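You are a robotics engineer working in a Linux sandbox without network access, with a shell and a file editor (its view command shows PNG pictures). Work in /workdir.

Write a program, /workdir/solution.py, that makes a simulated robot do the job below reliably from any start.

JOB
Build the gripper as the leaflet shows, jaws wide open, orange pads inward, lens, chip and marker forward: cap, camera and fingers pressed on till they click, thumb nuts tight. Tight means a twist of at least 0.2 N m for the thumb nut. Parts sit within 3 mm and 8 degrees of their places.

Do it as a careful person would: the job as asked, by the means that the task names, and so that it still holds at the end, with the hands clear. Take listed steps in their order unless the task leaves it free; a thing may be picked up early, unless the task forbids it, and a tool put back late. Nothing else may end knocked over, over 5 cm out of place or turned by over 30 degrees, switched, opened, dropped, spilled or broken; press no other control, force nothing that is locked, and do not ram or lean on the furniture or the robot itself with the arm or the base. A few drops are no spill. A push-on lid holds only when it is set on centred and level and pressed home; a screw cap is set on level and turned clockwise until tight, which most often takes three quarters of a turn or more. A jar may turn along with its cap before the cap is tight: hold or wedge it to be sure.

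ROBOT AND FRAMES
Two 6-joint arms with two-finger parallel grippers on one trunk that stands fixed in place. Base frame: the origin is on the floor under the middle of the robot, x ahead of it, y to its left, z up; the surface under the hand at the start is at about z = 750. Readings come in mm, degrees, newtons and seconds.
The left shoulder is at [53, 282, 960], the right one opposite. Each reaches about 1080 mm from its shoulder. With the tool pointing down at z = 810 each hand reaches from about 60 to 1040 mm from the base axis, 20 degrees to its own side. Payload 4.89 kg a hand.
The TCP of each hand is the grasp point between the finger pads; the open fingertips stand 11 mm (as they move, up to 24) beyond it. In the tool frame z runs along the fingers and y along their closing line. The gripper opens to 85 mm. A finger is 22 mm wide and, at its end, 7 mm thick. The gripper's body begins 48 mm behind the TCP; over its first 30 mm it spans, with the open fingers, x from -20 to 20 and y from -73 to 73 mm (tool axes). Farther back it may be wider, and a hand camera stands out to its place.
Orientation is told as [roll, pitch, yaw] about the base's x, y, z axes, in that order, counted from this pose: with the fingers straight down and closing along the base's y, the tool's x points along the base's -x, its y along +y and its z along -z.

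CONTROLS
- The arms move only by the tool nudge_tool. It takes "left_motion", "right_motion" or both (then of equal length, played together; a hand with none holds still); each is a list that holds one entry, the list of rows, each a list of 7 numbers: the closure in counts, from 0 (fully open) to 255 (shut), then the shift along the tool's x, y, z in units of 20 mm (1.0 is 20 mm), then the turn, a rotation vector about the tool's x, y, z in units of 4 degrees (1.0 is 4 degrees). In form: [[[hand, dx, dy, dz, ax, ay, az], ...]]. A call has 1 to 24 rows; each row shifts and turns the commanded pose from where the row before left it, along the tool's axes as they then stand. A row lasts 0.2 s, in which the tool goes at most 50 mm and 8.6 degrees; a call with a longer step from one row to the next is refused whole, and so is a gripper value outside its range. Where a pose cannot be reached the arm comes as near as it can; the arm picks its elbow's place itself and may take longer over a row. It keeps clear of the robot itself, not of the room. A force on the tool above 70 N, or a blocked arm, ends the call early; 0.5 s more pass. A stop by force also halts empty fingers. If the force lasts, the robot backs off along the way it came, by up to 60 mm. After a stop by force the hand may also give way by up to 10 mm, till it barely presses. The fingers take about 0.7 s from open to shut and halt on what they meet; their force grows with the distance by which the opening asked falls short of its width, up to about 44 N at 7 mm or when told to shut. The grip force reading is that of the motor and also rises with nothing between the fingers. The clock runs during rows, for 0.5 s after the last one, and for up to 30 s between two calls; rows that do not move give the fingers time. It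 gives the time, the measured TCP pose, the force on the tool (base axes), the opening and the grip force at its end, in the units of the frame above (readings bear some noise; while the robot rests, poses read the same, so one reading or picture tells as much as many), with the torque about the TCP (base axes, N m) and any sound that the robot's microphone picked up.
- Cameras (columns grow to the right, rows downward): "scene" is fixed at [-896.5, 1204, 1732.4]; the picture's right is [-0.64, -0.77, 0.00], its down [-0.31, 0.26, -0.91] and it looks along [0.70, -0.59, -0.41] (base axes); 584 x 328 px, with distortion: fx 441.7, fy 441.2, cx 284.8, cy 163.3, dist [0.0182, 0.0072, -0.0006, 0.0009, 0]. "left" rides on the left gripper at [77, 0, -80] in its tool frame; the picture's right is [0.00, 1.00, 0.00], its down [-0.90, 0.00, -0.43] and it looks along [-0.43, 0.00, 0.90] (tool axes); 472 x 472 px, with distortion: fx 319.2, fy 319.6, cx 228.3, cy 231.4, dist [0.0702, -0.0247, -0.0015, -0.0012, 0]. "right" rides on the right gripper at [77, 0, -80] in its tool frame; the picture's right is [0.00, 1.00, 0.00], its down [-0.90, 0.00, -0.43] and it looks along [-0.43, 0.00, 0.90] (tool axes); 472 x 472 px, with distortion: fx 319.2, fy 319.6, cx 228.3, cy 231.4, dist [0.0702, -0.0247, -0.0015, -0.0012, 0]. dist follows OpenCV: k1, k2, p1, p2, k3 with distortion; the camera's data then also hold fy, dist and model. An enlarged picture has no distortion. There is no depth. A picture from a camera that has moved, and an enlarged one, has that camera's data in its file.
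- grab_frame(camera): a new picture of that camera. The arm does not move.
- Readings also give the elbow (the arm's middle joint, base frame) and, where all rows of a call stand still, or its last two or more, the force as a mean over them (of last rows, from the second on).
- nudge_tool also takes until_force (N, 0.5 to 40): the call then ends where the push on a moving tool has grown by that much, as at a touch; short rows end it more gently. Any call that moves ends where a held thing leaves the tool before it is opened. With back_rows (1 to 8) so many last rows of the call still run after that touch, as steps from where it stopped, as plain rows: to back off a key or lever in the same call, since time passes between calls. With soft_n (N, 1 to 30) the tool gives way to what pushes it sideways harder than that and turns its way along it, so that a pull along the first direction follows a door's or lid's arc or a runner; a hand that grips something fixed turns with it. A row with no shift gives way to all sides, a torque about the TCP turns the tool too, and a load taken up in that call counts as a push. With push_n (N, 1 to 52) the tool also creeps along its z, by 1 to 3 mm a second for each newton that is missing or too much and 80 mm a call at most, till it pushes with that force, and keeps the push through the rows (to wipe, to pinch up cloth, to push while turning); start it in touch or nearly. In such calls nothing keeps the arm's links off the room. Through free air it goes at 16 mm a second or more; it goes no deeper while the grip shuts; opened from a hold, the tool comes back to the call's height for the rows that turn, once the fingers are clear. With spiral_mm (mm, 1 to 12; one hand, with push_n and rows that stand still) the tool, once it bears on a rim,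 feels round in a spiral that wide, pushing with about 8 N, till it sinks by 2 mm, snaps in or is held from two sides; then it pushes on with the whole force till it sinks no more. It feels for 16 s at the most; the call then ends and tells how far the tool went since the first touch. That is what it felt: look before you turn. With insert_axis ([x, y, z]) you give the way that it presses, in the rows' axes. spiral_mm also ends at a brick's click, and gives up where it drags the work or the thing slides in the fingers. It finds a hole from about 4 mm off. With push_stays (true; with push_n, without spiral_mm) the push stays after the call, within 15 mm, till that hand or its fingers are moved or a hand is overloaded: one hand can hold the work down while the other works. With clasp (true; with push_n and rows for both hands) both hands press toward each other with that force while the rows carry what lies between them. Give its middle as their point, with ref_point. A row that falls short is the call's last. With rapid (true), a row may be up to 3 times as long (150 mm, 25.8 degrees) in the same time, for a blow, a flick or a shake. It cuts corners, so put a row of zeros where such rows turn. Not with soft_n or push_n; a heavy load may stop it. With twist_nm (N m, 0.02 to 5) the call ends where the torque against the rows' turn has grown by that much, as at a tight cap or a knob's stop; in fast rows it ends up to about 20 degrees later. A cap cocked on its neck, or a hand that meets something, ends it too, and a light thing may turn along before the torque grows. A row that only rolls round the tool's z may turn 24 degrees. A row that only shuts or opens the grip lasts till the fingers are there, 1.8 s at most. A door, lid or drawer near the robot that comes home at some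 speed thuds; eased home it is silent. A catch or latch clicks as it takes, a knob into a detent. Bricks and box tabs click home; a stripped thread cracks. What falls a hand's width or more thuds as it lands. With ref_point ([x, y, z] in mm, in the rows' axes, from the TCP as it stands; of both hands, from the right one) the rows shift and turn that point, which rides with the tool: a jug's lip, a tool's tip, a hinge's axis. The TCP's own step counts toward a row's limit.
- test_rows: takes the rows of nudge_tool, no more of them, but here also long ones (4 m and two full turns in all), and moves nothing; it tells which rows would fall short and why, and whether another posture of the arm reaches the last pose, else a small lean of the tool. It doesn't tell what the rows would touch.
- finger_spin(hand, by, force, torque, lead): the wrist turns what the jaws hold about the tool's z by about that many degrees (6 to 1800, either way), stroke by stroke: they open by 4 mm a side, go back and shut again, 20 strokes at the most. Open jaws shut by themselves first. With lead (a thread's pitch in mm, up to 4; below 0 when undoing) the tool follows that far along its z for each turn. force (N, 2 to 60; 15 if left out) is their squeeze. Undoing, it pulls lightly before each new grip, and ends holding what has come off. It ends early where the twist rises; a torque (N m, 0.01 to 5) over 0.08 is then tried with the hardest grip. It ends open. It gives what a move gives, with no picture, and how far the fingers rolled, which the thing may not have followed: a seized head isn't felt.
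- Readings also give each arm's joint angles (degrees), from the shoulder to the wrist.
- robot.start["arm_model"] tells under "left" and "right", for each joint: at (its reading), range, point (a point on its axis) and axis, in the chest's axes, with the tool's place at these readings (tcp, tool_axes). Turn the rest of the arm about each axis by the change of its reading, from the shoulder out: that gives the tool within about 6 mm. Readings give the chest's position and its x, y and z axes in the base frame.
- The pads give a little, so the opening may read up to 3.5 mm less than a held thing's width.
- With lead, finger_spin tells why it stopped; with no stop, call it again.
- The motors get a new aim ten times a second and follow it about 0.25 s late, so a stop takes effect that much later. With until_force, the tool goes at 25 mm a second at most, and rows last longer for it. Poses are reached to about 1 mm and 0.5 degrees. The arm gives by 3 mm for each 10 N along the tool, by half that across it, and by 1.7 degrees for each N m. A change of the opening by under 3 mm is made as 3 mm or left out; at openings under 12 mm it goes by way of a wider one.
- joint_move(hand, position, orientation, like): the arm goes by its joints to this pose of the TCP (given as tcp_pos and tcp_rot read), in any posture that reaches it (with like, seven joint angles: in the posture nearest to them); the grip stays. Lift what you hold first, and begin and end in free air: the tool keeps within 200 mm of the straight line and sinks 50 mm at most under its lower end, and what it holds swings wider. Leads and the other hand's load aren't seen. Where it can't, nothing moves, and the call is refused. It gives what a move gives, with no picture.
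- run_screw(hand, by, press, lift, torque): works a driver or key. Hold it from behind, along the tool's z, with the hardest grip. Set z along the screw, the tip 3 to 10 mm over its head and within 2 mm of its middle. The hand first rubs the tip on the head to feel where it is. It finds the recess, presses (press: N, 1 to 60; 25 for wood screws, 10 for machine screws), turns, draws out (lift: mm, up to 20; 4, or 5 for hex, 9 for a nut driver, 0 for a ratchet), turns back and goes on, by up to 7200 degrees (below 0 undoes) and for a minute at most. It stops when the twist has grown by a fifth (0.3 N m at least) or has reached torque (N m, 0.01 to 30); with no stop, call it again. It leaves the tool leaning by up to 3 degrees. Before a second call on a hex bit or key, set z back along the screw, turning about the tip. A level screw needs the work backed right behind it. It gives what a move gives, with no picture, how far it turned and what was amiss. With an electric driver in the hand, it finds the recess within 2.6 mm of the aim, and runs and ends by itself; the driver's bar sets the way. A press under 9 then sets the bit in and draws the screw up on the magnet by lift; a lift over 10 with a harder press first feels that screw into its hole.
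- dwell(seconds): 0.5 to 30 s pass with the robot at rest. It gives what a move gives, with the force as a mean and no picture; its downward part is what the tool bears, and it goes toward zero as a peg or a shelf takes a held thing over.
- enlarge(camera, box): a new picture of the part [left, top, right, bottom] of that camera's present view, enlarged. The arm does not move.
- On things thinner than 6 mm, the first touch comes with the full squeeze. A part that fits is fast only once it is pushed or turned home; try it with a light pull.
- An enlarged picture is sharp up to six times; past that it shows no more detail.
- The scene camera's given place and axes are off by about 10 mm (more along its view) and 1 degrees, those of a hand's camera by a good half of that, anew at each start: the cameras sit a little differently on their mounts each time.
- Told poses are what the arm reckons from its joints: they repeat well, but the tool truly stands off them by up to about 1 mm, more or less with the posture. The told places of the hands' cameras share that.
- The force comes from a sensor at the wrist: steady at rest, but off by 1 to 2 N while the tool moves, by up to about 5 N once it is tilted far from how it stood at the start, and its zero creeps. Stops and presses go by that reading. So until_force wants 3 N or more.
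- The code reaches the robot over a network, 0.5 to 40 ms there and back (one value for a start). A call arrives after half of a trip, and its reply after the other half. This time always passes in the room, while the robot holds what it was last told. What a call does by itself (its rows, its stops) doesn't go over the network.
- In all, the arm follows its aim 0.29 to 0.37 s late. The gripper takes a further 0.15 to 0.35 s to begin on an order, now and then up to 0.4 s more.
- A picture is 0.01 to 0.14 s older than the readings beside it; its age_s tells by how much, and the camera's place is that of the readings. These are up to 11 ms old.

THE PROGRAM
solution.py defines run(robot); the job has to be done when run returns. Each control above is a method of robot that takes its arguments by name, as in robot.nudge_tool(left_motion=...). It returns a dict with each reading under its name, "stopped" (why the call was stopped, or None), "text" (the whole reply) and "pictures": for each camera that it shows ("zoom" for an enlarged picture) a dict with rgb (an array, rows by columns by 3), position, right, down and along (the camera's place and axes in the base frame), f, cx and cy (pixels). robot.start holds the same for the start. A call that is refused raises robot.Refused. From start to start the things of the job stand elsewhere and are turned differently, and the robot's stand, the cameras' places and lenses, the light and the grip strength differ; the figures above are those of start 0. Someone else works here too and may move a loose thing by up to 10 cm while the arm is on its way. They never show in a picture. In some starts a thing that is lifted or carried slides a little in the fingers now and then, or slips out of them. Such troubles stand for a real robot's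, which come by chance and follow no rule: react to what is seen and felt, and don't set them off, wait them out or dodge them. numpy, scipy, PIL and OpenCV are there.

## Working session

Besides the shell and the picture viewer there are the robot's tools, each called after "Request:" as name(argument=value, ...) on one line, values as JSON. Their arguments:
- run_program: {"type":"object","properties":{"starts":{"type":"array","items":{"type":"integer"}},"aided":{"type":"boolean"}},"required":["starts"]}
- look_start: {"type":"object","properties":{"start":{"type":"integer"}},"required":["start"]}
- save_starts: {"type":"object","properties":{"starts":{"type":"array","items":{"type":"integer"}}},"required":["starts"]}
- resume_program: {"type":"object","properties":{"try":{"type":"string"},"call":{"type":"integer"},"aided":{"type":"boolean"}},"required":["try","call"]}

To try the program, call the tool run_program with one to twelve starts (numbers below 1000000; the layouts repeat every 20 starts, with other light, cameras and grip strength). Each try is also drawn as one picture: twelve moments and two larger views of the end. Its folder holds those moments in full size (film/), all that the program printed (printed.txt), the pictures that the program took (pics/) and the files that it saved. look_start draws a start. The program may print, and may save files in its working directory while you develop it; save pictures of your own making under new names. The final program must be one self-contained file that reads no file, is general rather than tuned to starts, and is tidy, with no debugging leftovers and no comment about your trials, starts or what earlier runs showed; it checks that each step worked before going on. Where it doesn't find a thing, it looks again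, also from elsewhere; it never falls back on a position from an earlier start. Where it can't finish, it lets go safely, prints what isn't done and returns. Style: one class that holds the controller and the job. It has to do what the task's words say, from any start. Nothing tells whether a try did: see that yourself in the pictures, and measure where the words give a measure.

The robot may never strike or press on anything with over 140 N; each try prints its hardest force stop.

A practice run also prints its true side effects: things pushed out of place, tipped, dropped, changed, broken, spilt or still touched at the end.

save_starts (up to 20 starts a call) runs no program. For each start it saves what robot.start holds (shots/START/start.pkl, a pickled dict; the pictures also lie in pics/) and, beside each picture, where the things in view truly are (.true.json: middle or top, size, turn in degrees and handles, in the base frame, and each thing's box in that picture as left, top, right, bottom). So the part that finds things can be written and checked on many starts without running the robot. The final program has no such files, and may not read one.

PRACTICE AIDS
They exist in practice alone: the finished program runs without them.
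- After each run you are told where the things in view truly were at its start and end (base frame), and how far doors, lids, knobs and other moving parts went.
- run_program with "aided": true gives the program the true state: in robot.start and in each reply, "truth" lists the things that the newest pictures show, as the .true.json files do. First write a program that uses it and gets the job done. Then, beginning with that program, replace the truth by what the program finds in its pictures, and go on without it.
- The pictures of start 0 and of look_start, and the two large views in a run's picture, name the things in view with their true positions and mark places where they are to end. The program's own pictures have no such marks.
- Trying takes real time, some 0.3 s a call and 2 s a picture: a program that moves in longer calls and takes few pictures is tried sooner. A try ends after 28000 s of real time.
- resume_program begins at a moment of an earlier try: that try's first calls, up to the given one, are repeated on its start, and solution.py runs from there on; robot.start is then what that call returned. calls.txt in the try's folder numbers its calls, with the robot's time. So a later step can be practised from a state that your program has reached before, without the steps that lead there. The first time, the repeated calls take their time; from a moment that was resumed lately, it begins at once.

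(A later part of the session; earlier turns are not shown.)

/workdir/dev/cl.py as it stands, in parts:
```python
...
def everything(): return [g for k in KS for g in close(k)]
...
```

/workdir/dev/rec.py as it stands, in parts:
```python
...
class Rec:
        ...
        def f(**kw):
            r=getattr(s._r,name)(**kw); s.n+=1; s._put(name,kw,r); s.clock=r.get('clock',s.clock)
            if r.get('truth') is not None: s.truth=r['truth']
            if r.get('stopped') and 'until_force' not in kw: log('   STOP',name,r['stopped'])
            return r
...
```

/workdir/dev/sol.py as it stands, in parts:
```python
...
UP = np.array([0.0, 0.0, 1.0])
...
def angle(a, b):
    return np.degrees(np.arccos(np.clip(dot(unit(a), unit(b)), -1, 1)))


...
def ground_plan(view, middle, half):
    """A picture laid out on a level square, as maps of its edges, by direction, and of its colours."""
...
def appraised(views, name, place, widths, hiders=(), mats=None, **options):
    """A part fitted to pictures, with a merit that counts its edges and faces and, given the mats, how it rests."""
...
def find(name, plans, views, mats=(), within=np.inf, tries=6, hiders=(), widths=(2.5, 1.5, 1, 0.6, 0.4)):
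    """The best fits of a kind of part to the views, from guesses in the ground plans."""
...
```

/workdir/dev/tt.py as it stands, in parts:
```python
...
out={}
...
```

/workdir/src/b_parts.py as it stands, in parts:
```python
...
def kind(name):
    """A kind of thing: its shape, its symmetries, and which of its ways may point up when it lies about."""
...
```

```bash
cd /workdir && cat src/d_robot.py
```

```text
# ------------------------------------------------------------------ the robot

HANDS = 'left', 'right'
DOWN = np.diag([-1.0, 1.0, -1.0])


def fingertips(width):
    """How far the fingertips stand beyond the TCP at an opening."""
    return np.sqrt(57.5 ** 2 - (width / 2 - 5.7) ** 2) - 33


def upright(position, yaw):
    """A tool pose with the fingers straight down; at yaw 0 the camera is on the robot's side."""
    return pose(position) @ turned('z', yaw) @ pose(turn=DOWN)


def tilt_of(tool):
    return angle(tool[:3, 2], -UP)


def drawn_back(tool, distance):
    return tool @ pose(-distance * UP)


def jaws(tool, width):
    """The robot's two fingers, as things."""
    return [Record(form=jaw_shape(), place=tool @ half @ pose((0, width / 2, fingertips(width)))) for half in HALVES]


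@lru_cache(None)
def hand_points(width):
    """Points over the hand at an opening, in the tool frame, and the room that each should be left."""
    jaw, palm = jaw_shape(), palm_shape()
    skin = np.vstack([jaw.edges.point[::2], jaw.faces.point[::2]])
    skin = skin[(skin[:, 2] > -15) | (np.arange(len(skin)) % 4 == 0)]
    points = np.vstack([apply(finger.place, np.vstack([skin, jaw.corners])) for finger in jaws(np.eye(4), width)]
                       + [palm.edges.point[::2], palm.faces.point[::2]])
    return points, np.clip(-0.06 * points[:, 2], 0, 15)


def clearance(points, margins, things):
    """The least room between points and things. The table and the mats may come 2 mm nearer."""
    least = (points[:, 2] - margins).min() - TABLE + 2
    for thing in things:
        offsets = points - middle_of(thing)
        near = np.einsum('ij,ij->i', offsets, offsets) < (thing.form.radius + 25) ** 2
        if near.any():
            room = distance(thing.form, apply(inverse(thing.place), points[near])) - margins[near]
            least = min(least, room.min() + 2 * (thing.name == 'mat'))
    return least


def room_for(tool, width, things):
    points, margins = hand_points(round(width))
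    return clearance(apply(tool, points), margins, things)


@lru_cache(None)
def grasps(name):
    """Ways to hold a kind of part, the best first, each with the tool's pose in the part's frame."""
    out = []
    for rank, (point, line, width) in enumerate(HOLDS[name]):
        pointing = np.array([1.0, 0, 0]) if line[2] else -UP
        frame = pose(point, np.c_[np.cross(line, pointing), line, pointing])
        for lean, depth, half in product(np.arange(-180, 180, 7.5), (8, 6, 4, 2, 0, -1.5), HALVES):
            tool = frame @ turned('y', lean) @ half @ pose(UP * (depth - fingertips(width)))
            out.append(Record(tool=tool, width=width, cost=0.5 * rank + 0.04 * (8 - depth) ** 2))
    return sorted(out, key=lambda grasp: grasp.cost)


def fits_hand(name, grasp):
    """Whether nothing of a part but the faces that are gripped is in the hand's way."""
    return distance(kind(name).form, apply(grasp.tool, hand_points(np.ceil(grasp.width) + 2)[0])).min() > 0.6


class Assembler:
    def __init__(self, robot):
        self.robot, self.reply = robot, robot.start
        self.fixtures, self.loose, self.built = [], [], {}
        self.arms = {hand: self.arm_from(robot.start, hand) for hand in HANDS}
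        for hand, arm in self.arms.items():
            arm.aim = picture(robot.start['pictures'][hand]).tool
            arm.bias = np.array(robot.start[hand + '_tcp_pos']) - arm.aim[:3, 3]

    # -------------------------------------------------------------- moving

    @staticmethod
    def arm_from(start, hand):
        """An arm's measures, and what is known of the pose that it has been told to hold."""
        model = start['arm_model'][hand]
        points = np.array(model['point']) @ np.array(start['chest axes']) + start['chest position']
        across = np.array(model['axis'][1])
        flat = points - np.outer(points @ across, across)
        return Record(base=np.r_[points[0, :2], points[1, 2]], offset=(points[6] - points[0]) @ across,
                      span=np.linalg.norm(flat[3] - flat[1]) + np.linalg.norm(flat[4] - flat[3]),
                      doubt=np.diag([0.3] * 3 + [0.003] * 3) ** 2, mount=MOUNT, shift=np.zeros(3), white=None, grip=0, load=None)

    def wrist(self, hand, position, pointing):
        """The way that the tool's x has in the middle of the last joint's range, and the reach to spare."""
        arm = self.arms[hand]
        centre = position - 242 * pointing - arm.base
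        bearing = np.arctan2(centre[1], centre[0]) - np.arcsin(np.clip(arm.offset / np.hypot(*centre[:2]), -1, 1))
        across = np.array([-np.sin(bearing), np.cos(bearing), 0])
        axis = unit(np.cross(pointing, across))
        return -axis, arm.span - np.linalg.norm(centre - arm.offset * across - 100 * axis)

    def posture(self, hand, tool):
        """The last joint's angle at a tool pose, and the reach to spare."""
        middle, spare = self.wrist(hand, tool[:3, 3], tool[:3, 2])
        return np.degrees(np.arctan2(-middle @ tool[:3, 1], middle @ tool[:3, 0])), spare

    def reaches(self, hand, tool):
        roll, spare = self.posture(hand, tool)
        return abs(roll) < 168 and spare > 12

    def between(self, hand, start, end, share):
        """A pose on the straight way between two, with the last joint kept within its range."""
        position = start[:3, 3] + share * (end[:3, 3] - start[:3, 3])
        pointing = unit(start[:3, 2] + share * (end[:3, 2] - start[:3, 2]))
        if gap(start, end)[1] < 8:
            return nudged(start, share * change(start, end))
        roll = (1 - share) * self.posture(hand, start)[0] + share * self.posture(hand, end)[0]
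        middle = self.wrist(hand, position, pointing)[0]
        return pose(position, np.c_[middle, np.cross(pointing, middle), pointing]) @ turned('z', roll)

    def way(self, hand, goals, pace):
        """The poses, row by row, that lead through the goals at a pace in mm a row."""
        poses = [self.arms[hand].aim]
        for goal in goals:
            start = poses[-1]
            probes = [self.between(hand, start, goal, share) for share in np.linspace(0, 1, 9)]
            length, turn = 8 * np.max([gap(a, b) for a, b in zip(probes, probes[1:])], axis=0)
            count = int(np.ceil(max(length / pace, turn / 8, 1e-3)))
            poses += [self.between(hand, start, goal, k / count) for k in range(1, count + 1)]
        return poses[1:]

    def move(self, hand, *goals, pace=45, rest=1, **options):
        """Goes through the goals in straight lines; False if the move was stopped."""
        poses = self.way(hand, goals, pace)
        poses += poses[-1:] * rest
        return all(self.play(hand, poses[k:k + 24], **options) for k in range(0, len(poses), 24))

    def play(self, hand, poses, **options):
        """One call of rows. Rows move the commanded pose, so that pose is tracked from them and the readings."""
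        arm = self.arms[hand]
        steps = [inverse(a) @ b for a, b in zip([arm.aim] + poses, poses)]
        rows = [[arm.grip, *(step[:3, 3] / 20).tolist(), *(np.degrees(rotvec(step)) / 4).tolist()] for step in steps]
        self.reply = self.robot.nudge_tool(**{hand + '_motion': [rows]}, **options)
        carry = np.eye(6)
        carry[:3, 3:] = np.cross(np.eye(3), poses[-1][:3, 3] - arm.aim[:3, 3]).T
        arm.aim, arm.doubt = poses[-1], carry @ arm.doubt @ carry.T + np.diag([0.03] * 3 + [1e-4] * 3) ** 2
        off, turn = gap(arm.aim, self.tool(hand))
        arrived = not self.reply['stopped'] and off < 4 and turn < 2
        self.track(hand, anew=not arrived or 'push_n' in options)
        return arrived

    def tool(self, hand):
        turn = Rotation.from_euler('xyz', self.reply[hand + '_tcp_rot'], degrees=True).as_matrix()
        return pose(self.reply[hand + '_tcp_pos'] - self.arms[hand].bias, turn @ DOWN)

    def track(self, hand, anew):
        arm, noise = self.arms[hand], np.diag([0.45] * 3 + [0.003] * 3) ** 2
        if anew:
            arm.aim, arm.doubt = self.tool(hand), 4 * noise
        else:
            gain = arm.doubt @ np.linalg.inv(arm.doubt + noise)
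            arm.aim, arm.doubt = nudged(arm.aim, gain @ change(arm.aim, self.tool(hand))), arm.doubt - gain @ arm.doubt

    def width(self, hand):
        return self.reply[hand + '_gripper_width']

    def set_jaws(self, hand, width):
        arm = self.arms[hand]
        arm.grip = int(np.clip(round(3 * (85.1 - width)), 0, 255))
        self.play(hand, [arm.aim])

    def things(self, but=None):
        """All that stands in the room, but one thing."""
        return [thing for thing in self.fixtures + self.loose + list(self.built.values()) if thing is not but]

    def free(self, hand, tool, room):
        """Whether the hand, with what it holds, can be at a pose with so much room around it."""
        things, load = self.things(), self.arms[hand].load
        return (self.reaches(hand, tool) and room_for(tool, self.width(hand), things) > room
                and (not load or clearance(apply(tool @ load.place, load.form.edges.point[::2]),
                                           np.zeros(len(load.form.edges.point[::2])), things) > room))

    def travel(self, hand, goal):
        """Takes the hand to a pose in free air, over and round what is in the way."""
        start = self.arms[hand].aim
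        for rise, back in sorted(product((0, 25, 60, 110, 180, 260), (0, 70, 150)), key=sum):
            top = max(start[2, 3], goal[2, 3]) + rise
            over = [pose((-back, 0, top - end[2, 3])) @ end for end in (start, goal)]
            goals = [end for end, was in zip(over, (start, goal)) if gap(end, was)[0] > 1] + [goal]
            way = [tool for tool in self.way(hand, goals, 20) if min(gap(tool, start)[0], gap(tool, goal)[0]) > 15]
            if all(self.free(hand, tool, 10) for tool in way):
                if not self.move(hand, *goals):
                    raise RuntimeError('the hand was stopped on its way')
                return
        raise RuntimeError('there is no free way for the hand')

    def park(self, hand):
        side = 1 if hand == 'left' else -1
        goal = upright((500, 520 * side, 1130), 90 * side)
        if gap(self.arms[hand].aim, goal)[0] > 5:
            self.travel(hand, goal)

    def take_turn(self, hand):
        """Makes room for one hand."""
        self.park(HANDS[1 - HANDS.index(hand)])

    # -------------------------------------------------------------- looking

    def look(self, hand, point=None, radius=None):
        """A picture from where the hand is: all of it, or enlarged round a point."""
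        arm = self.arms[hand]
        if point is None:
            data = self.robot.grab_frame(camera=hand)['pictures'][hand]
        else:
            whole = self.robot.start['pictures'][hand]
            local = apply(inverse(self.tool(hand) @ arm.mount), point)
            size = whole['rgb'].shape[0]
            half = np.clip(whole['f'] * radius * np.linalg.norm(local) / local[2] ** 2, size / 12, size / 2)
            middle = np.clip([whole['cx'], whole['cy']] + whole['f'] * local[:2] / local[2], half, size - half)
            data = self.robot.enlarge(camera=hand, box=np.r_[middle - half, middle + half].tolist())['pictures']['zoom']
        view = picture(data, arm.mount, arm.shift, arm.white)
        view.hand, view.hiders = hand, jaws(view.tool, self.width(hand))
        arm.bias += 0.2 * (self.tool(hand)[:3, 3] - view.tool[:3, 3])
        return view
```

```bash
cd /workdir && cat src/e_job.py
```

```text
    def scan(self, variant=0):
        """Pictures of the whole table from above: for each square a wide one and a sharp one."""
        squares = []
        for hand, side, places in (('right', -1, ((500, -450), (740, -450), (740, -225), (500, -225))),
                                   ('left', 1, ((500, 450), (740, 450), (740, 225), (740, 0), (500, 0), (500, 225)))):
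            self.take_turn(hand)
            turn = upright((0, 0, 0), side * (90 - 45 * (variant % 3))) @ turned('y', 13)
            for place in np.add(places, 40 * np.sin([1.6 * variant, 2.4 * variant])):
                self.travel(hand, pose(np.r_[place, 1230] - apply(turn, MOUNT[:3, 3])) @ turn)
                squares.append(Record(place=place, wide=self.look(hand), sharp=self.look(hand, (*place, 760), 165)))
        return squares

    def see_leaflet(self):
        """Pictures of the leaflet from the front, from places that lie side by side."""
        views = []
        for y in 110, 0, -110:
            self.travel('left', upright((520, y, 1150), 0) @ turned('y', -15))
            views.append(self.look('left'))
        return views

    def calibrate(self, hand, rough):
        """Finds how the hand's camera truly sits, from pictures of the body."""
        side, centre = 1 if hand == 'left' else -1, middle_of(rough)
        self.take_turn(hand)
        views = []
        for yaw, tilt in (130, 0), (90, 10), (60, 22), (10, -18), (0, 0), (-50, -15):
            for away, less in product((220, 260, 300), (1, 0.5, 0)):
                turn = upright((0, 0, 0), side * yaw) @ turned('y', tilt * less)
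                tool = pose(centre - apply(turn @ MOUNT, away * UP)) @ turn
                if self.free(hand, tool, 35):
                    self.travel(hand, tool)
                    views.append(self.look(hand, centre, 100))
                    break
        found = calibration(views, rough.form, rough.place) if len(views) > 3 else None
        if not found or found.score < 0.45:
            raise RuntimeError('the %s camera could not be calibrated on the body' % hand)
        return found

    def prepare(self, variant):
        """Finds the body, calibrates both cameras on it, and then finds all else."""
        for hand in HANDS:
            self.move(hand, lifted(self.arms[hand].aim, max(0, 1130 - self.arms[hand].aim[2, 3])))
        squares, front = self.scan(variant), self.see_leaflet()
        views = front + [view for square in squares for view in (square.wide, square.sharp)]
        for hand, arm in self.arms.items():
            arm.white = table_colour([square.sharp for square in squares if square.sharp.hand == hand])
        for view in views:
            view.white = self.arms[view.hand].white
        fits = [fit for square in squares if abs(square.place[1]) < 300
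                for fit in find('body', [ground_plan(square.wide, (*square.place, 800), 250)], [square.wide], tries=4)]
        if not fits:
            raise RuntimeError('the body is not in sight')
        body = self.built['body'] = max(fits, key=lambda fit: fit.merit)
        self.fixtures = [board for board in [leaflet_board(front)] if board]
        found = {hand: self.calibrate(hand, body) for hand in HANDS}
        centre = np.r_[np.mean([one.place[:2, 3] for one in found.values()], axis=0), TABLE]
        body.place = pose(centre, found['left'].place[:3, :3])
        for hand, arm in self.arms.items():
            shift = centre - found[hand].place[:3, 3]
            arm.mount, arm.shift, arm.bias, arm.aim = found[hand].mount, arm.shift + shift, arm.bias - shift, pose(shift) @ arm.aim
            for view in views:
                if view.hand == hand:
                    view.pose = pose(shift) @ view.tool @ arm.mount
        self.fixtures = [board for board in [leaflet_board(front)] if board]
        self.find_mats(squares)
        self.take_stock(squares)

    def find_mats(self, squares):
        views = [view for square in squares for view in (square.wide, square.sharp)]
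        plans = [ground_plan(square.wide, (*square.place, TABLE + 8), 330) for square in squares if 150 < abs(square.place[1]) < 300]
        for fit in find('mat', plans, views, tries=8):
            if fit.merit > 0.35 and all(overlap(fit, mat) < 0.05 for mat in self.named('mat')):
                self.fixtures.append(fit)
        if len(self.named('mat')) < 2:
            raise RuntimeError('the mats are not in sight')

    def named(self, name):
        return [thing for thing in self.fixtures + self.loose if thing.name == name]

    def take_stock(self, squares):
        """Finds the parts that are not yet built in, and the stand."""
        views = [view for square in squares for view in (square.wide, square.sharp)]
        plans = [ground_plan(square.sharp, (*square.place, TABLE + 15), 175) for square in squares]
        wanted = Counter(todo.name for todo in STEPS if todo.label not in self.built)
        wanted['stand'] = 1 - len(self.named('stand'))
        fits = [fit for name in +wanted for fit in find(name, plans, views, self.named('mat'), tries=4 + 4 * wanted[name])]
        self.loose = []
        for fit in sorted(fits, key=lambda fit: -fit.merit * fit.form.radius ** 0.3):
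            others = [thing for thing in self.things() if thing.name not in ('mat', 'leaflet', 'stand')]
            if wanted[fit.name] > 0 and fit.merit > 0.2 and all(overlap(fit, other) < 0.4 for other in others):
                wanted[fit.name] -= 1
                (self.fixtures if fit.name == 'stand' else self.loose).append(fit)

    def close_views(self, hand, point, radius):
        """Three near pictures of a point: one from above and two from the sides."""
        arm, rays = self.arms[hand], np.array([(-0.12, 0, 1), (-0.5, 0.42, 1), (-0.5, -0.42, 1)])
        roll = self.posture(hand, arm.aim)[0]
        turns_near = sorted((upright(point, yaw) for yaw in range(0, 360, 20)),
                            key=lambda turn: abs(self.posture(hand, turn)[0] - 0.7 * roll))
        for height, turn in product((190, 240, 300), turns_near):
            tools = [turn @ pose(-height * ray - arm.mount[:3, 3]) for ray in rays]
            if all(self.free(hand, tool, 20) for tool in tools):
                views = []
                for tool in tools:
                    self.travel(hand, tool)
                    views.append(self.look(hand, point, radius))
                return views
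        raise RuntimeError('there is no room to look from near')

    def inspect(self, hand, part):
        """Looks at a loose part from near and puts its place right; the pictures, or None if it is not there."""
        point, mats = middle_of(part), self.named('mat')
        radius = max(50, part.form.radius + 25)
        views = self.close_views(hand, point, radius)
        hiders = [other for other in self.things(part) if other.name != 'mat' and overlap(part, other) < 0.4]
        fits = find(part.name, [ground_plan(views[0], point, radius + 20)], views, mats, 25, 8, hiders)
        fits = [appraised(views, part.name, fit.place, (1.2, 0.8, 0.4, 0.25, 0.2), hiders, trust=(4, 10)) for fit in fits[:3] + [part]]
        best = max(fits, key=lambda fit: fit.merit)
        self.note('inspect', part.name, [round(f.merit, 2) for f in fits], best.place[:3, 3], angle(best.place[:3, 2], UP), 'floor', height_over_floor(apply(best.place, best.form.edges.point), mats), views=views, items=[best])
        if best.merit < 0.3:
            return None
        part.place, part.merit = best.place, best.merit
        return views

    def locate(self, name):
        """A loose part of a kind, the hand on its side, and near pictures of it."""
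        for variant in range(4):
            for part in sorted(self.named(name), key=lambda part: (not hasattr(part, 'handled'), angle(part.place[:3, 2], UP) // 30, -part.merit)):
                hand = 'left' if middle_of(part)[1] > self.built['body'].place[1, 3] / 2 else 'right'
                self.take_turn(hand)
                self.set_jaws(hand, 85)
                views = self.inspect(hand, part)
                if views:
                    return part, hand, views
                self.loose = [other for other in self.loose if other is not part]
            self.take_stock(self.scan(variant))
        raise LookupError('no %s is in sight' % name)

    # -------------------------------------------------------------- planning

    def easiest(self, hand, tools, width, things):
        """Of the poses for a grasp, the one that suits the arm and leaves the hand most room, or None."""
        best = None
        efforts = [(tilt_of(tool) / 40) ** 2 + (self.posture(hand, tool)[0] / 150) ** 2 for tool in tools]
        for effort, tool in sorted(zip(efforts, tools), key=lambda pair: pair[0]):
            if best and effort >= best.cost or tilt_of(tool) > 62:
                continue
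            if self.reaches(hand, tool) and self.reaches(hand, drawn_back(tool, 45)) and room_for(tool, width, things) > 2.9 - 1.9:
                for opening in width + 11, width + 6:
                    room = min(room_for(drawn_back(tool, back), opening, things) for back in (0, 20))
                    cost = effort + (opening < width + 11) + 0.8 * max(0, 4 - room) ** 2
                    if room > 1 and height_over_floor(apply(tool, hand_points(round(width))[0]), self.named('mat')) > 0.9 and (not best or cost < best.cost):
                        best = Record(tool=tool, opening=opening, cost=cost)
        return best

    def lying(self, part):
        """A part's place as it is to be gripped: level if it nearly is, and a round part with its y level."""
        place, middle = part.place, middle_of(part)
        for way in np.vstack([place[:3, :3].T, -place[:3, :3].T]):
            if angle(way, UP) < 3:
                place = pose(middle) @ aligning(way, UP) @ pose(-middle) @ place
        if kind(part.name).round and 1 < angle(place[:3, 2], UP) < 179:
            level = unit(np.cross(UP, place[:3, 2]))
            place = pose(place[:3, 3], np.c_[np.cross(level, place[:3, 2]), level, place[:3, 2]])
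        return place

    def transfer(self, hand, part, goals, lean):
        """The best grasp that serves where a part lies and at one of the goals, leaning there by no more than so much."""
        things, symmetries, best = self.things(part), kind(part.name).symmetries, None
        places = [self.lying(part) @ same for same in symmetries]
        for grasp in grasps(part.name):
            if best and grasp.cost >= best.cost:
                break
            picks = [tool for tool in (place @ grasp.tool for place in places) if tilt_of(tool) < 62 and abs(tool[2, 1]) < 0.75]
            puts = [tool for tool in (goal @ grasp.tool for goal in goals) if tilt_of(tool) < lean]
            if picks and puts and fits_hand(part.name, grasp):
                pick = self.easiest(hand, picks, grasp.width, things)
                put = pick and self.easiest(hand, puts, grasp.width, things)
                if put and (not best or grasp.cost + pick.cost + put.cost < best.cost):
                    best = Record(grasp=grasp, pick=pick, put=put, cost=grasp.cost + pick.cost + put.cost)
        return best

    def seat(self, todo):
        carrier = self.built.get(todo.carrier) or self.named(todo.carrier)[0]
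        return carrier.place @ todo.seat

    def seats(self, todo):
        """The poses that a part may have in its seat as it is let go."""
        seat = lifted(self.seat(todo), todo.early)
        return [seat @ same for same in (turns(4) if todo is PARKING else kind(todo.name).symmetries)]

    def resting_places(self, hand, part, up):
        """Poses on free spots of the mats in which a part has one of its ways up."""
        mats, shoulder = self.named('mat'), self.arms[hand].base
        others = np.vstack([apply(thing.place, thing.form.edges.point[::5]) for thing in self.things(part) if thing.name != 'mat'])
        reach = 95 - 0.6 * part.form.radius
        spots = np.vstack([apply(mat.place, [(x, y, 8) for x, y in product(np.linspace(-reach, reach, 7), repeat=2)]) for mat in mats])
        room = cKDTree(others[:, :2]).query(spots[:, :2])[0] - part.form.radius
        appeal = np.minimum(room, 60) - 0.05 * np.linalg.norm(spots - middle_of(part), axis=1) - 0.05 * np.abs(spots[:, 0] - 600)
        places = []
        for best in np.argsort(-appeal):
            if len(places) < 24 and room[best] > 12 and all(np.linalg.norm(spots[best, :2] - place[:2, 3]) > 70 for place in places):
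                lying = aligning(up, UP) @ pose(-part.form.middle)
                towards = np.degrees(np.arctan2(*(shoulder - spots[best])[1::-1]) - np.arctan2(*lying[1::-1, 2]))
                yaws = range(0, 360, 45) if up[2] > 0.9 else (towards - 30, towards, towards + 30)
                places += [lifted(rested(part.form, pose(spots[best]) @ turned('z', yaw) @ lying, mats), 2) for yaw in yaws]
        return places

    def plan(self, hand, part, todo):
        """The next move for a part: to its seat if one grasp serves, else to where it can be gripped anew."""
        plan = self.transfer(hand, part, self.seats(todo), 5)
        if plan:
            plan.todo = todo
            return plan
        if part.name == 'camera' and self.named('stand'):
            plan = self.transfer(hand, part, self.seats(PARKING), 55)
            if plan:
                plan.todo = PARKING
                return plan
        now_up = self.lying(part)[2, :3]
        side = np.array(max(SIDES, key=lambda way: now_up @ way), float)
        for up in ([] if part.name == 'camera' else [UP]) + [side]:
            plan = self.transfer(hand, part, self.resting_places(hand, part, up), 62)
            if plan:
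                plan.todo = None
                return plan
        raise RuntimeError('no grasp of the %s is free' % part.name)

    # -------------------------------------------------------------- handling

    def pick(self, hand, part, plan, views):
        """Grips a part as planned, after a last look at it, and lifts it."""
        arm, grasp, was = self.arms[hand], plan.grasp, part.place
        self.travel(hand, drawn_back(plan.pick.tool, 45))
        view = self.look(hand, middle_of(part), max(35, part.form.radius + 10))
        hiders = [other for other in self.things(part) if other.name != 'mat']
        fit = appraised([view], part.name, was, (1.2, 0.6, 0.3, 0.2), hiders, trust=(1.5, 2))
        self.note('pregrasp', round(fit.merit, 2), change(was, fit.place, part.form.middle), views=[view], items=[fit])
        if fit.merit < 0.2:
            raise RuntimeError('the %s has been moved' % part.name)
        shift = middle_of(fit) - middle_of(part)
        tool = pose(shift) @ plan.pick.tool
        self.set_jaws(hand, plan.pick.opening)
        self.move(hand, drawn_back(tool, 25), rest=0)
        if not self.move(hand, tool, pace=5, until_force=6):
            off = gap(self.tool(hand), tool)[0]
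            self.note('  descent stopped', off)
            if off > 2.5:
                self.move(hand, drawn_back(tool, 45))
                raise RuntimeError('the fingers met something on their way to the %s' % part.name)
        self.set_jaws(hand, grasp.width - 8)
        self.note('  grip', self.width(hand), grasp.width, self.reply[hand + '_finger_force'], self.reply[hand + '_ft_force'])
        if not -4 < self.width(hand) - grasp.width < 2.5:
            self.set_jaws(hand, plan.pick.opening)
            self.move(hand, drawn_back(tool, 45))
            raise RuntimeError('the fingers missed the %s' % part.name)
        self.loose = [other for other in self.loose if other is not part]
        arm.load = Record(name=part.name, form=part.form, place=inverse(grasp.tool), width=self.width(hand))
        self.move(hand, lifted(arm.aim, 35), pace=15)

    def see_load(self, hand, view):
        """Puts right where the part sits in the hand, from a picture."""
        load = self.arms[hand].load
        fit = appraised([view], load.name, view.tool @ load.place, (2, 1.2, 0.6, 0.3, 0.2), self.things(), play=0.01,
                        trust=(2, 0.4, 0.6, 0.8, 4, 0.8), frame=view.tool, limit=600)
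        self.note('  load', round(fit.merit, 2), change(load.place, inverse(view.tool) @ fit.place, load.form.middle), views=[view], items=[fit])
        if fit.merit < 0.15:
            raise RuntimeError('the %s is not where it was gripped' % load.name)
        load.place = inverse(view.tool) @ fit.place
        return fit

    def let_go(self, hand, opening):
        """Opens the fingers a little and draws them back; the part that they held, where it was left."""
        arm = self.arms[hand]
        part = Record(name=arm.load.name, form=arm.load.form, place=self.tool(hand) @ arm.load.place, merit=1, handled=True)
        self.set_jaws(hand, opening)
        arm.load = None
        self.move(hand, drawn_back(arm.aim, 15), drawn_back(arm.aim, 50), pace=15)
        return part

    def put_down(self, hand, put):
        arm = self.arms[hand]
        goal = put.tool @ arm.load.place
        self.travel(hand, lifted(put.tool, 25))
        self.see_load(hand, self.look(hand, apply(self.tool(hand) @ arm.load.place, arm.load.form.middle), arm.load.form.radius + 15))
        tool = nearest(arm.load.name, goal, put.tool @ arm.load.place) @ inverse(arm.load.place)
        self.move(hand, lifted(tool, 6), pace=10)
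        self.move(hand, lifted(tool, -6), pace=2, until_force=3, rest=0)
        self.note('  put', change(tool, self.tool(hand)), self.reply['stopped'], self.reply[hand + '_ft_force'])
        self.loose.append(self.let_go(hand, put.opening))

    def see_carrier(self, views, todo, hiders):
        """Puts right the places of the body and of the part that carries a seat, from pictures."""
        first = self.built['body'] if todo is not PARKING else self.named('stand')[0]
        others = [thing for thing in self.things(first) if thing.name != 'mat'] + hiders
        fit = refine(views, first.form, first.place, (1.5, 0.8, 0.4, 0.2), others, trust=(2, 2, 0.5, 0.15, 0.15, 0.5), play=0.05, limit=2500)
        self.note('  base', round(fit.score, 2), change(first.place, fit.place, (0, 0, 50)), views=views, items=[Record(form=first.form, place=fit.place)])
        moved = fit.place @ inverse(first.place)
        for thing in [first] if todo is PARKING else self.built.values():
            thing.place = moved @ thing.place
        carrier = self.built.get(todo.carrier, first)
        if carrier is not first:
            others = [thing for thing in self.things(carrier) if thing.name != 'mat'] + hiders
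            fit = refine(views, carrier.form, carrier.place, (1, 0.6, 0.3, 0.2), others, trust=(1, 1, 0.1, 0.3, 0.3, 1.5), play=0.05, limit=1200)
            self.note('  carrier', round(fit.score, 2), change(carrier.place, fit.place), views=views, items=[Record(form=carrier.form, place=fit.place)])
            carrier.place = fit.place

    def line_up(self, hand, todo, height):
        """Brings the held part to a height straight over its seat; the tool's pose with the part in the seat."""
        arm = self.arms[hand]
        load = arm.load
        for _ in range(3):
            held = Record(name=load.name, form=load.form, place=self.tool(hand) @ load.place)
            view = self.look(hand, (middle_of(held) + self.seat(todo)[:3, 3]) / 2, max(55, load.form.radius + 20))
            self.see_carrier([view], todo, [held])
            held = self.see_load(hand, view)
            seats = [nearest(load.name, seat, held.place) for seat in self.seats(todo)]
            seat = lifted(min(seats, key=lambda seat: gap(seat, held.place)[1]), -todo.early)
            correction = lifted(seat, height) @ inverse(held.place)
            off, turn = gap(held.place, lifted(seat, height))
            self.note('  correct', change(held.place, lifted(seat, height)))
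            if off < 0.35 and turn < 0.4:
                break
            self.move(hand, correction @ arm.aim, pace=8)
            correction = np.eye(4)
        return lifted(correction @ arm.aim, -height)

    def insert(self, hand, todo, put):
        """Sets the held part into its seat."""
        arm = self.arms[hand]
        hover = todo.entry + 6
        start = lifted(put.tool, hover - todo.early)
        self.travel(hand, next((lifted(start, up) for up in range(10, 90, 10) if self.free(hand, lifted(start, up), 10)), lifted(start, 90)))
        self.move(hand, start, pace=6, until_force=6)
        for attempt in range(4):
            home = self.line_up(hand, todo, hover)
            self.move(hand, lifted(home, todo.early or -2), pace=3, until_force=6, rest=0)
            left = self.tool(hand)[2, 3] - home[2, 3]
            self.note('  down', round(left, 2), self.reply['stopped'], self.reply[hand + '_ft_force'])
            if left > todo.early + 1.5 and todo.name != 'nut':
                axis = (-UP @ arm.aim[:3, :3]).tolist()
                self.play(hand, [arm.aim] * 3, push_n=10, spiral_mm=2.5, insert_axis=axis)
                left = self.tool(hand)[2, 3] - home[2, 3]
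                self.note('  spiral', change(home, self.tool(hand)), self.reply['text'][:300])
            if todo.click and left < todo.entry - 3:
                self.play(hand, [arm.aim] * 10, push_n=35)
                self.note('  press', change(home, self.tool(hand)), self.reply['text'][:300])
                break
            if left < todo.early + 2 or todo.name == 'nut':
                break
            self.move(hand, lifted(home, hover), pace=6)
        else:
            raise RuntimeError('the %s does not go in' % todo.label)
        if todo.name == 'nut':
            for _ in range(4):
                self.reply = self.robot.finger_spin(hand=hand, by=1800, force=15, torque=0.3, lead=1)
                self.track(hand, anew=True)
                self.note('  spin', change(home, self.tool(hand)), self.reply['text'][:500])
                if 'twist' in self.reply['text']:
                    break
        return self.let_go(hand, put.opening)

    def install(self, todo):
        for attempt in range(8):
            part, hand, views = self.locate(todo.name)
            plan = self.plan(hand, part, todo)
            self.note('plan', hand, plan.todo and plan.todo.label, 'cost', plan.grasp.cost, plan.pick.cost, plan.put.cost, 'tilt', tilt_of(plan.pick.tool), tilt_of(plan.put.tool), 'w', plan.grasp.width, plan.pick.opening)
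            try:
                self.pick(hand, part, plan, views)
            except RuntimeError as trouble:
                self.note('TROUBLE', trouble)
                continue
            if not plan.todo:
                self.put_down(hand, plan.put)
                continue
            part = self.insert(hand, plan.todo, plan.put)
            if plan.todo is PARKING:
                self.loose.append(part)
                continue
            part.place = nearest(part.name, self.seat(todo), part.place)
            self.built[todo.label] = part
            self.check(hand, todo)
            return

    def check(self, hand, todo):
        part = self.built[todo.label]
        views = self.close_views(hand, middle_of(part), max(55, part.form.radius + 20))
        self.see_carrier(views, todo, [])
        fit = appraised(views, part.name, part.place, (2, 1.2, 0.6, 0.3, 0.2), [t for t in self.things(part) if t.name != 'mat'], trust=(3, 4), play=0.1, limit=1000)
        seat = nearest(part.name, self.seat(todo), fit.place)
        body = self.built['body'].place
        self.note('CHECK', todo.label, round(fit.merit, 2), change(inverse(body) @ seat, inverse(body) @ fit.place), views=views, items=[fit])
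        part.place = fit.place
```

```bash
cd /workdir && for f in rec.py h_steps.py h_data.py replay.py tools.py cl.py s3.py par.sh build.py mont.py; do echo "#### $f"; cat dev/$f; done
```

```text
#### rec.py
import pickle, time, traceback, os
class Rec:
    """records all replies for offline replay"""
    def __init__(s,robot):
        s._r=robot; s.start=robot.start; s.Refused=robot.Refused; s.f=open('calls.pkl','wb'); s.n=0; s.tag=None; s.truth=robot.start.get('truth'); s._put('start',{},robot.start); s.clock=0
    def _put(s,name,kw,r):
        r=dict(r); pics={}
        for k,p in (r.get('pictures') or {}).items():
            p=dict(p); p['rgb']=cv2.imencode('.png',p['rgb'])[1]; pics[k]=p
        r['pictures']=pics; pickle.dump((name,kw,r,s.tag),s.f); s.f.flush()
    def __getattr__(s,name):
        def f(**kw):
            r=getattr(s._r,name)(**kw); s.n+=1; s._put(name,kw,r); s.clock=r.get('clock',s.clock)
            if r.get('truth') is not None: s.truth=r['truth']
            if r.get('stopped') and 'until_force' not in kw: log('   STOP',name,r['stopped'])
            return r
        return f
LOG=open('log.txt','w'); NOTES=open('notes.pkl','wb')
np.set_printoptions(precision=2,suppress=True,linewidth=200)
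def log(*a): print(*a,file=LOG,flush=True)
def fmt(x):
    if isinstance(x,np.ndarray) and x.shape==(6,): return str(x*[1,1,1,57.3,57.3,57.3]).replace('  ',' ')
    if isinstance(x,(float,np.floating)): return '%.2f'%x
    if isinstance(x,list): return '['+' '.join(map(fmt,x))+']'
    return str(x).replace('\n',' | ')
NN=[0]
def note(self,*a,views=None,items=None):
    tag=''
    if views:
        NN[0]+=1; tag='#%d'%NN[0]
        pickle.dump((NN[0],fmt(a[0]),[dict(n=v.n,pose=v.pose,tool=v.tool,white=v.white,jaws=[j.place for j in v.hiders]) for v in views],
             [(next((n for n in list(HOLDS)+['body','stand','mat'] if kind(n).form is i.form),None),i.place) for i in items],
             [(t.name,t.place) for t in self.things() if t.name in HOLDS or t.name in('body','stand')]),NOTES); NOTES.flush()
    log('%d/%.0f'%(self.robot.n,self.robot.clock),*map(fmt,a),tag)
Assembler.note=note
_look=Assembler.look
def look(self,*a,**k):
    v=_look(self,*a,**k); v.n=self.robot.n; return v
Assembler.look=look
#### h_steps.py
ONLY=("motor","roller","pinion")
def run(robot):
    R=Rec(robot); A=Assembler(R)
    try:
        A.prepare(0)
        for t in A.things(): log('  ',t.name,fmt(getattr(t,'merit',0.)),middle_of(t).round(),fmt(angle(t.place[:3,2],UP)),t.form.corners.max(0).round() if t.name=='leaflet' else '')
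        for todo in STEPS:
            if ONLY and todo.name not in ONLY: continue
            log('=====',todo.label,R.n,R.clock,'cpu %.0f'%time.process_time())
            A.install(todo)
    except Exception:
        log(traceback.format_exc()[-900:])
    print('done',R.clock)
#### h_data.py
NAMES={'gear motor':'motor','pinion gear':'pinion','gear rack':'rack','guide roller':'roller','cover strip':'cover','rubber fingertip':'tip','marker tile':'tile','driver card':'card','shaft cap':'cap','thumb nut':'nut','gripper body':'body','gripper finger':'finger','wrist camera':'camera'}
def run(robot):
    R=Rec(robot); A=Assembler(R); keep={}
    ts=A.take_stock
    def stock(sq): keep['sq']=sq; ts(sq)
    A.take_stock=stock
    A.prepare(0)
    pts=[(t.name,middle_of(t)) for t in A.loose+A.named('stand')]
    seen=[o for c in pickle_all('calls.pkl') for o in c[2].get('truth') or []]
    for o in seen:
        n=NAMES[o['name']]
        if n!='body' and all(np.linalg.norm((p-o['centre'])[:2])>12 for _,p in pts): pts.append((n,np.array(o['centre'])))
    for s in keep['sq']:
        m=np.uint8(likeness(s.sharp.soft,s.sharp.white,'gold')>.4); n,lab,st,ce=cv2.connectedComponentsWithStats(m)
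        for i in range(1,n):
            p=on_level(s.sharp,ce[i],768)
            if st[i,4]>300 and p[0]<800 and all(np.linalg.norm((q-p)[:2])>25 for _,q in pts): pts.append(('nut',p))
    out=[]
    for hand in HANDS:
        A.take_turn(hand)
        for n,p in sorted(pts,key=lambda t:t[1][1]):
            if (p[1]>0)==(hand=='left'):
                try: V=A.close_views(hand,p,max(50,kind(n).form.radius+25))
                except RuntimeError as e: log(n,p,e); continue
                out.append((n,p,[dict(n=v.n,pose=v.pose,tool=v.tool,white=v.white) for v in V]))
    pickle.dump((out,[(t.name,t.place) for t in A.things() if t.name!='leaflet']),open('close.pkl','wb'))
def pickle_all(f):
    out=[]
    with open(f,'rb') as h:
        while True:
            try: out.append(pickle.load(h))
            except Exception: return out
#### replay.py
import sys,pickle,glob,numpy as np,cv2
sys.path.insert(0,'/workdir/dev')
from sm import sm,gam
np.set_printoptions(precision=2,suppress=True,linewidth=200)
def calls(run,decode=True):
    if not run.startswith('runs'): run=sorted(glob.glob('/workdir/runs/*'+run))[-1]
    out=[]
    with open(run+'/calls.pkl','rb') as f:
        while True:
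            try: c=pickle.load(f)
            except Exception: break
            if decode:
                for p in c[2]['pictures'].values(): p['rgb']=cv2.imdecode(p['rgb'],1)
            out.append(c)
    return out
def pics(C,kind): return [(c[3],list(c[2]['pictures'].values())[0],c[2].get('truth')) for c in C if c[3] and c[3][0]==kind and c[0] in('enlarge','grab_frame')]
#### tools.py
from replay import *
import sol
from sol import *
from scipy.spatial import cKDTree
DEG=np.array([1,1,1,57.3,57.3,57.3])
def overlay(view,items,hiders=(),up=2,g=0.7):
    im=cv2.resize(gam(view.rgb,g).astype(np.uint8),None,fx=up,fy=up,interpolation=cv2.INTER_CUBIC)
    for n,(form,place) in enumerate(items):
        e=edge_steps(view,form,place,1,hiders,3000)
        if e:
            for u,v in e.pixels: cv2.circle(im,(int(((u+.5)*up-.5)*16),int(((v+.5)*up-.5)*16)),14,[(255,0,0),(0,255,0),(255,0,255),(0,255,255)][n%4],-1,cv2.LINE_AA,4)
    return im
def NS(P): return Record(**P)
def dimfit(groups,make,P,widths,fixed=(),play=0.2,limit=600,hold=1e-2):
    """groups: [views, place, (hiders)]; per-view shifts; fits params"""
    names=[k for k in P if k not in fixed]; P=dict(P); nP=len(names)
    shifts=[np.zeros((len(G[0]),3)) for G in groups]
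    for width in widths:
        sh=make(NS(P)); pcs=sh.pieces; rows=[]
        for k,s in enumerate(pcs):
            for a,b,_,_ in s.edges:
                ia=np.argmin(np.linalg.norm(s.corners-a,axis=1)); ib=np.argmin(np.linalg.norm(s.corners-b,axis=1)); n=max(1,round(np.linalg.norm(b-a)/sh.spacing))
                for t in (np.arange(n)+.5)/n: rows.append((k,ia,ib,t,*(a+(b-a)*t)))
        rows=np.array(rows); off=np.cumsum([0]+[len(s.corners) for s in pcs]); rows=rows[cKDTree(rows[:,4:]).query(sh.edges.point)[1]]
        A=(off[rows[:,0].astype(int)]+rows[:,1]).astype(int);B=(off[rows[:,0].astype(int)]+rows[:,2]).astype(int);t=rows[:,3:4]
        C0=np.vstack([s.corners for s in pcs]); D=[]
        k1,k2=sol.edge_points,sol.face_points; sol.edge_points=sol.face_points=lambda f:None
        for k in names:
            dC=(np.vstack([s.corners for s in make(NS({**P,k:P[k]+0.01})).pieces])-C0)/0.01; D.append(dC[A]*(1-t)+dC[B]*t)
        sol.edge_points,sol.face_points=k1,k2
        D=np.array(D).reshape(nP,len(A),3); tree=cKDTree(sh.edges.point)
        HP=np.eye(nP)*.3; gP=np.zeros(nP); back=[]; sc=[]; info=np.zeros(nP)
        for G,S in zip(groups,shifts):
            place=G[1]; c=apply(place,sh.middle); n=nP+6+3*len(G[0]); H=np.zeros((n,n)); g=np.zeros(n)
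            for i,v in enumerate(G[0]):
                e=edge_steps(v,sh,place,2*width+.7,G[2] if len(G)>2 else (),limit)
                if not e: continue
                X=apply(place,e.points); r,w=matches(e,X+S[i],width); sc.append(matches(e,X+S[i],.25)[1].mean()); d=e.ways
                J=np.c_[np.einsum('kni,ni->nk',D[:,tree.query(e.points)[1]],d@place[:3,:3]),d,np.cross(X-c,d),d]
                w=w/(width**2+e.blur**2)*25/len(w); ix=np.r_[0:nP+6,nP+6+3*i:nP+9+3*i]
                H[np.ix_(ix,ix)]+=J.T@(J*w[:,None]); g[ix]+=J.T@(w*r)
            pr=np.r_[np.zeros(nP),np.array([1,1,1,100,100,100])*hold,np.full(3*len(G[0]),play**-2.)]; H+=np.diag(pr); g[nP+6:]-=S.ravel()/play**2
            K=np.linalg.solve(H[nP:,nP:],np.c_[H[nP:,:nP],g[nP:]]); R=H[:nP,:nP]-H[:nP,nP:]@K[:,:-1]; HP+=R; gP+=g[:nP]-H[:nP,nP:]@K[:,-1]; back.append((K,c)); info+=np.diag(R)
        s=np.linalg.solve(HP,gP)
        for i,k in enumerate(names): P[k]+=s[i]
        for G,S,(K,c) in zip(groups,shifts,back):
            q=K[:,-1]-K[:,:-1]@s; G[1]=nudged(G[1],q[:6],c); S+=q[6:].reshape(-1,3)
    print('score %.2f'%np.mean(sc),' '.join('%s=%.2f%s'%(k,P[k],'?' if info[i]<3 else '') for i,k in enumerate(names)))
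    return P
def body_truth(C):
    for c in C:
        for t in c[2].get('truth') or []:
            if t['name']=='gripper body': return pose(t['centre'],turned('z',t['yaw'])[:3,:3])@pose((0,-3,-39))
def with_jaws(v,w,jaw): v.hiders=[(jaw,v.tool@h@pose((0,w/2,fingertips(w)))) for h in HALVES]; return v
def handeye(tools,seen,place,w=(.4,.08)):
    def res(x):
        X=nudged(MOUNT,x[:6]); B=nudged(place,x[6:])
        return np.concatenate([change(B,T@X@c,(0,0,50))*DEG/np.repeat(w,3) for T,c in zip(tools,seen)])
    s=least_squares(res,np.zeros(12),x_scale=np.tile(1/DEG,2)); return nudged(MOUNT,s.x[:6]),nudged(place,s.x[6:]),s.fun.reshape(-1,6)*np.repeat(w,3)
#### cl.py
from tools import *
TR=pickle.load(open('dev/truth.pkl','rb'))
KS=(102,108,109,113,116,118,119)
def mk(C,d,w=85):
    r=C[d['n']][2]; p=dict(list(r['pictures'].values())[0]); p['rgb']=cv2.imdecode(p['rgb'],1); v=picture(p,white=d['white']); v.pose,v.tool=d['pose'],d['tool']
    v.hiders=[Record(form=jaw_shape(),place=j) for j in d['jaws']] if 'jaws' in d else jaws(v.tool,w); return v
def close(k):
    run=f'runs/014_start{k}'; C=calls(run,False); out,things=pickle.load(open(run+'/close.pkl','rb'))
    things=[Record(name=n,form=kind(n).form,place=p) for n,p in things]
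    return [Record(k=k,name=n,point=p,views=[mk(C,d) for d in V],mats=[t for t in things if t.name=='mat'],things=things) for n,p,V in out]
def everything(): return [g for k in KS for g in close(k)]
if __name__=='__main__':
    G=everything(); ims=[]; L=[]
    def near(k,p): return min([g for g in G if g.k==k],key=lambda g:np.linalg.norm((g.point-p)[:2]))
    sel=[near(102,(514,289,0)),near(108,(469,286,0)),near(118,(549,321,0)),near(116,(620,413,0)),near(113,(739,195,0)),near(108,(706,317,0))]+[g for g in G if g.name=='stand'][:2]+[g for g in G if g.name=='camera'][:2]
    for g in sel:
        for v in g.views:
            c=np.clip(project(v,g.point).astype(int),130,342); r=130 if g.name!='camera' else 0
            ims.append(gam(v.rgb[c[1]-r:c[1]+r,c[0]-r:c[0]+r] if r else v.rgb,.7)); L.append('%d %s'%(g.k,g.name))
    sm(ims,'pics/a.png',6,270,L)
    print([(g.k,g.point.round()) for g in G if g.name=='stand'])
#### s3.py
from tools import *
import time
cal=pickle.load(open('dev/cal.pkl','rb')); TR=pickle.load(open('dev/truth.pkl','rb'))
def squares(k):
    C=calls(f'start{k}' if k not in (100,101,107) else {100:'010_start100',101:'011_start101',107:'011_start107'}[k]); S=[]
    for (t,p,_),(_,q,_) in zip(pics(C,'wide'),pics(C,'cell')):
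        h='left' if t[2]>=0 else 'right'; sh=np.r_[0,0,750-cal[k,h][1][2,3]]; w,s=picture(p,cal[k,h][0],sh),picture(q,cal[k,h][0],sh)
        for v in w,s: v.hand=h; v.hiders=jaws(v.tool,85)
        S.append(Record(place=np.array(t[1:]),wide=w,sharp=s))
    for h in HANDS:
        wh=table_colour([s.sharp for s in S if s.sharp.hand==h])
        for s in S:
            if s.sharp.hand==h: s.sharp.white=s.wide.white=wh
    A=Assembler.__new__(Assembler); A.fixtures=[]; A.loose=[]; A.built={'body':Record(name='body',form=kind('body').form,place=cal[k,'left'][1])}; A.note=lambda *a,**k:None
    A.find_mats(S); return A,S
if __name__=='__main__':
  for k in map(int,sys.argv[1:]):
    t0=time.time(); A,S=squares(k); A.take_stock(S); s=''; COUNT=Counter(t.name for t in STEPS); COUNT['stand']=1
    for n in COUNT:
        G=A.named(n); s+=' %s'%n[:4]
        for g in G:
            tr=[o for o in TR[k] if o['kind']==n]; d=[np.linalg.norm(middle_of(g)-o['centre']) for o in tr]; e=''
            if d and (min(d)<15 or len(tr)==COUNT[n]):
                o=tr[np.argmin(d)]; t=angle(g.place[:3,2],UP)
                if n in('roller','pinion','cover'): t=min(t,180-t)
                if min(d)>5 or abs(t-o['tilt'])>15: e='[d%.0f t%.0f/%d]'%(min(d),t,o['tilt'])
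            s+=' %.0f%s'%(100*g.merit,e)
        if len(G)<COUNT[n]: s+=' MISS'
    print(k,'%.0fs'%(time.time()-t0),s,flush=True)
    pickle.dump([(g.name,g.place,g.merit) for g in A.fixtures+A.loose],open(f'/tmp/got{k}.pkl','wb'))
#### par.sh
export OMP_NUM_THREADS=1 OPENBLAS_NUM_THREADS=1; (python3 dev/$1.py $(seq 100 109) > /tmp/a.txt 2>&1 & python3 dev/$1.py $(seq 110 119) > /tmp/b.txt 2>&1; wait); cat /tmp/a.txt /tmp/b.txt
#### build.py
import sys,glob
src=''.join(open(f).read() for f in sorted(glob.glob('/workdir/src/*.py')))
open('/workdir/dev/sol.py','w').write(src)
for h in sys.argv[1:]: src+='\n\n'+open('/workdir/dev/'+h+'.py').read()
open('/workdir/solution.py','w').write(src)
compile(src,'solution.py','exec')
#### mont.py
import sys
from PIL import Image, ImageDraw
def mont(files,out,cols=3,rot=0,size=472,label=True):
    ims=[]
    for f in files:
        im=Image.open(f).convert('RGB')
        if rot: im=im.rotate(rot)
        s=size/max(im.size); im=im.resize((int(im.size[0]*s),int(im.size[1]*s)),Image.LANCZOS)
        if label: ImageDraw.Draw(im).text((3,3),f.split('/')[-1],fill=(255,255,0))
        ims.append(im)
    rows=(len(ims)+cols-1)//cols
    M=Image.new('RGB',(cols*size,rows*size))
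    for i,im in enumerate(ims): M.paste(im,((i%cols)*size,(i//cols)*size))
    M.save(out)
if __name__=='__main__':
    mont(sys.argv[5:],sys.argv[1],int(sys.argv[2]),int(sys.argv[3]),int(sys.argv[4]))
```

```bash
cd /workdir && cat dev/sm.py && python3 dev/build.py rec h_steps && cat > dev/m1.py <<'EOF'
from cl import *
# fit every close-up group with its own kind, save the places
G=everything(); out=[]
import time
for g in G:
    t0=time.time()
    r=max(50,kind(g.name).form.radius+25)
    fits=find(g.name,[ground_plan(g.views[0],g.point,r+20)],g.views,g.mats,25,8)
    fits=[appraised(g.views,g.name,f.place,(1.2,.8,.4,.25,.2),(),g.mats,trust=(4,10)) for f in fits[:3]]
    b=max(fits,key=lambda f:f.merit) if fits else None
    out.append((g.k,g.name,g.point,b and b.place,b and b.merit))
pickle.dump(out,open('dev/m1.pkl','wb'))
for n in sorted(set(o[1] for o in out)):
    print(n,' '.join('%d:%.0f/%.0f'%(o[0]-100,100*(o[4] or 0),angle(o[3][:3,2],UP) if o[3] is not None else -1) for o in out if o[1]==n))
EOF
time python3 dev/m1.py
```

```text
import sys,pickle,numpy as np
from PIL import Image, ImageDraw
def sm(ims,out,cols=3,size=472,labels=None):
    rows=(len(ims)+cols-1)//cols
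    M=Image.new('RGB',(cols*size,rows*size))
    for i,a in enumerate(ims):
        im=Image.fromarray(np.clip(a,0,255).astype(np.uint8)); s=size/max(im.size); im=im.resize((int(im.size[0]*s),int(im.size[1]*s)),Image.LANCZOS)
        if labels: ImageDraw.Draw(im).text((3,3),str(labels[i]),fill=(255,255,0))
        M.paste(im,((i%cols)*size,(i//cols)*size))
    M.save(out)
def gam(a,g=0.6): return 255*(a/255.)**g
camera 2:57/82 8:65/82 9:33/77 13:48/89 16:60/91 18:65/76 19:60/89
cap 2:83/2 8:82/1 9:81/1 13:79/2 16:60/85 18:79/2 19:60/87
card 2:43/0 8:45/0 9:45/0 13:39/0 16:47/0 18:41/0 19:44/0
cover 2:77/8 2:75/0 8:73/0 8:76/7 9:75/0 9:74/1 13:72/0 13:73/1 16:78/14 16:82/1 18:79/0 18:82/1 19:84/11 19:83/1
finger 2:72/90 2:71/90 8:71/91 8:68/90 9:70/90 9:72/90 13:58/87 13:67/90 16:21/80 16:61/0 18:73/87 18:59/0 19:39/86 19:72/90
motor 2:59/13 8:55/0 9:60/0 13:57/1 16:55/1 18:58/1 19:0/-1
nut 2:61/44 2:82/1 8:80/1 8:57/46 9:81/1 9:81/1 13:39/89 13:80/1 16:78/1 16:13/88 18:77/1 18:76/1 19:75/1 19:76/0
pinion 2:71/0 8:68/0 9:66/1 13:65/0 16:66/0 18:62/0 19:65/0
rack 2:68/7 2:65/12 8:74/8 8:69/0 9:64/1 9:73/1 13:71/0 13:65/1 16:63/1 16:73/0 18:67/0 18:63/0 19:66/8 19:64/1
roller 2:57/1 2:41/91 8:60/0 8:45/90 9:59/0 9:78/1 13:70/1 13:55/3 16:56/4 16:43/37 18:52/4 18:43/89 18:23/2 19:50/0 19:49/5
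stand 8:46/4 9:42/5 13:19/3 18:21/6
tile 2:48/0 8:45/0 9:49/0 13:43/0 18:45/0 19:48/0
tip 2:66/1 2:57/90 8:51/88 8:63/1 9:66/1 9:63/1 13:62/1 13:53/1 16:61/1 16:54/89 18:63/2 18:65/1 19:56/2 19:67/1
real	0m50.769s
user	0m50.286s
sys	0m1.140s
```

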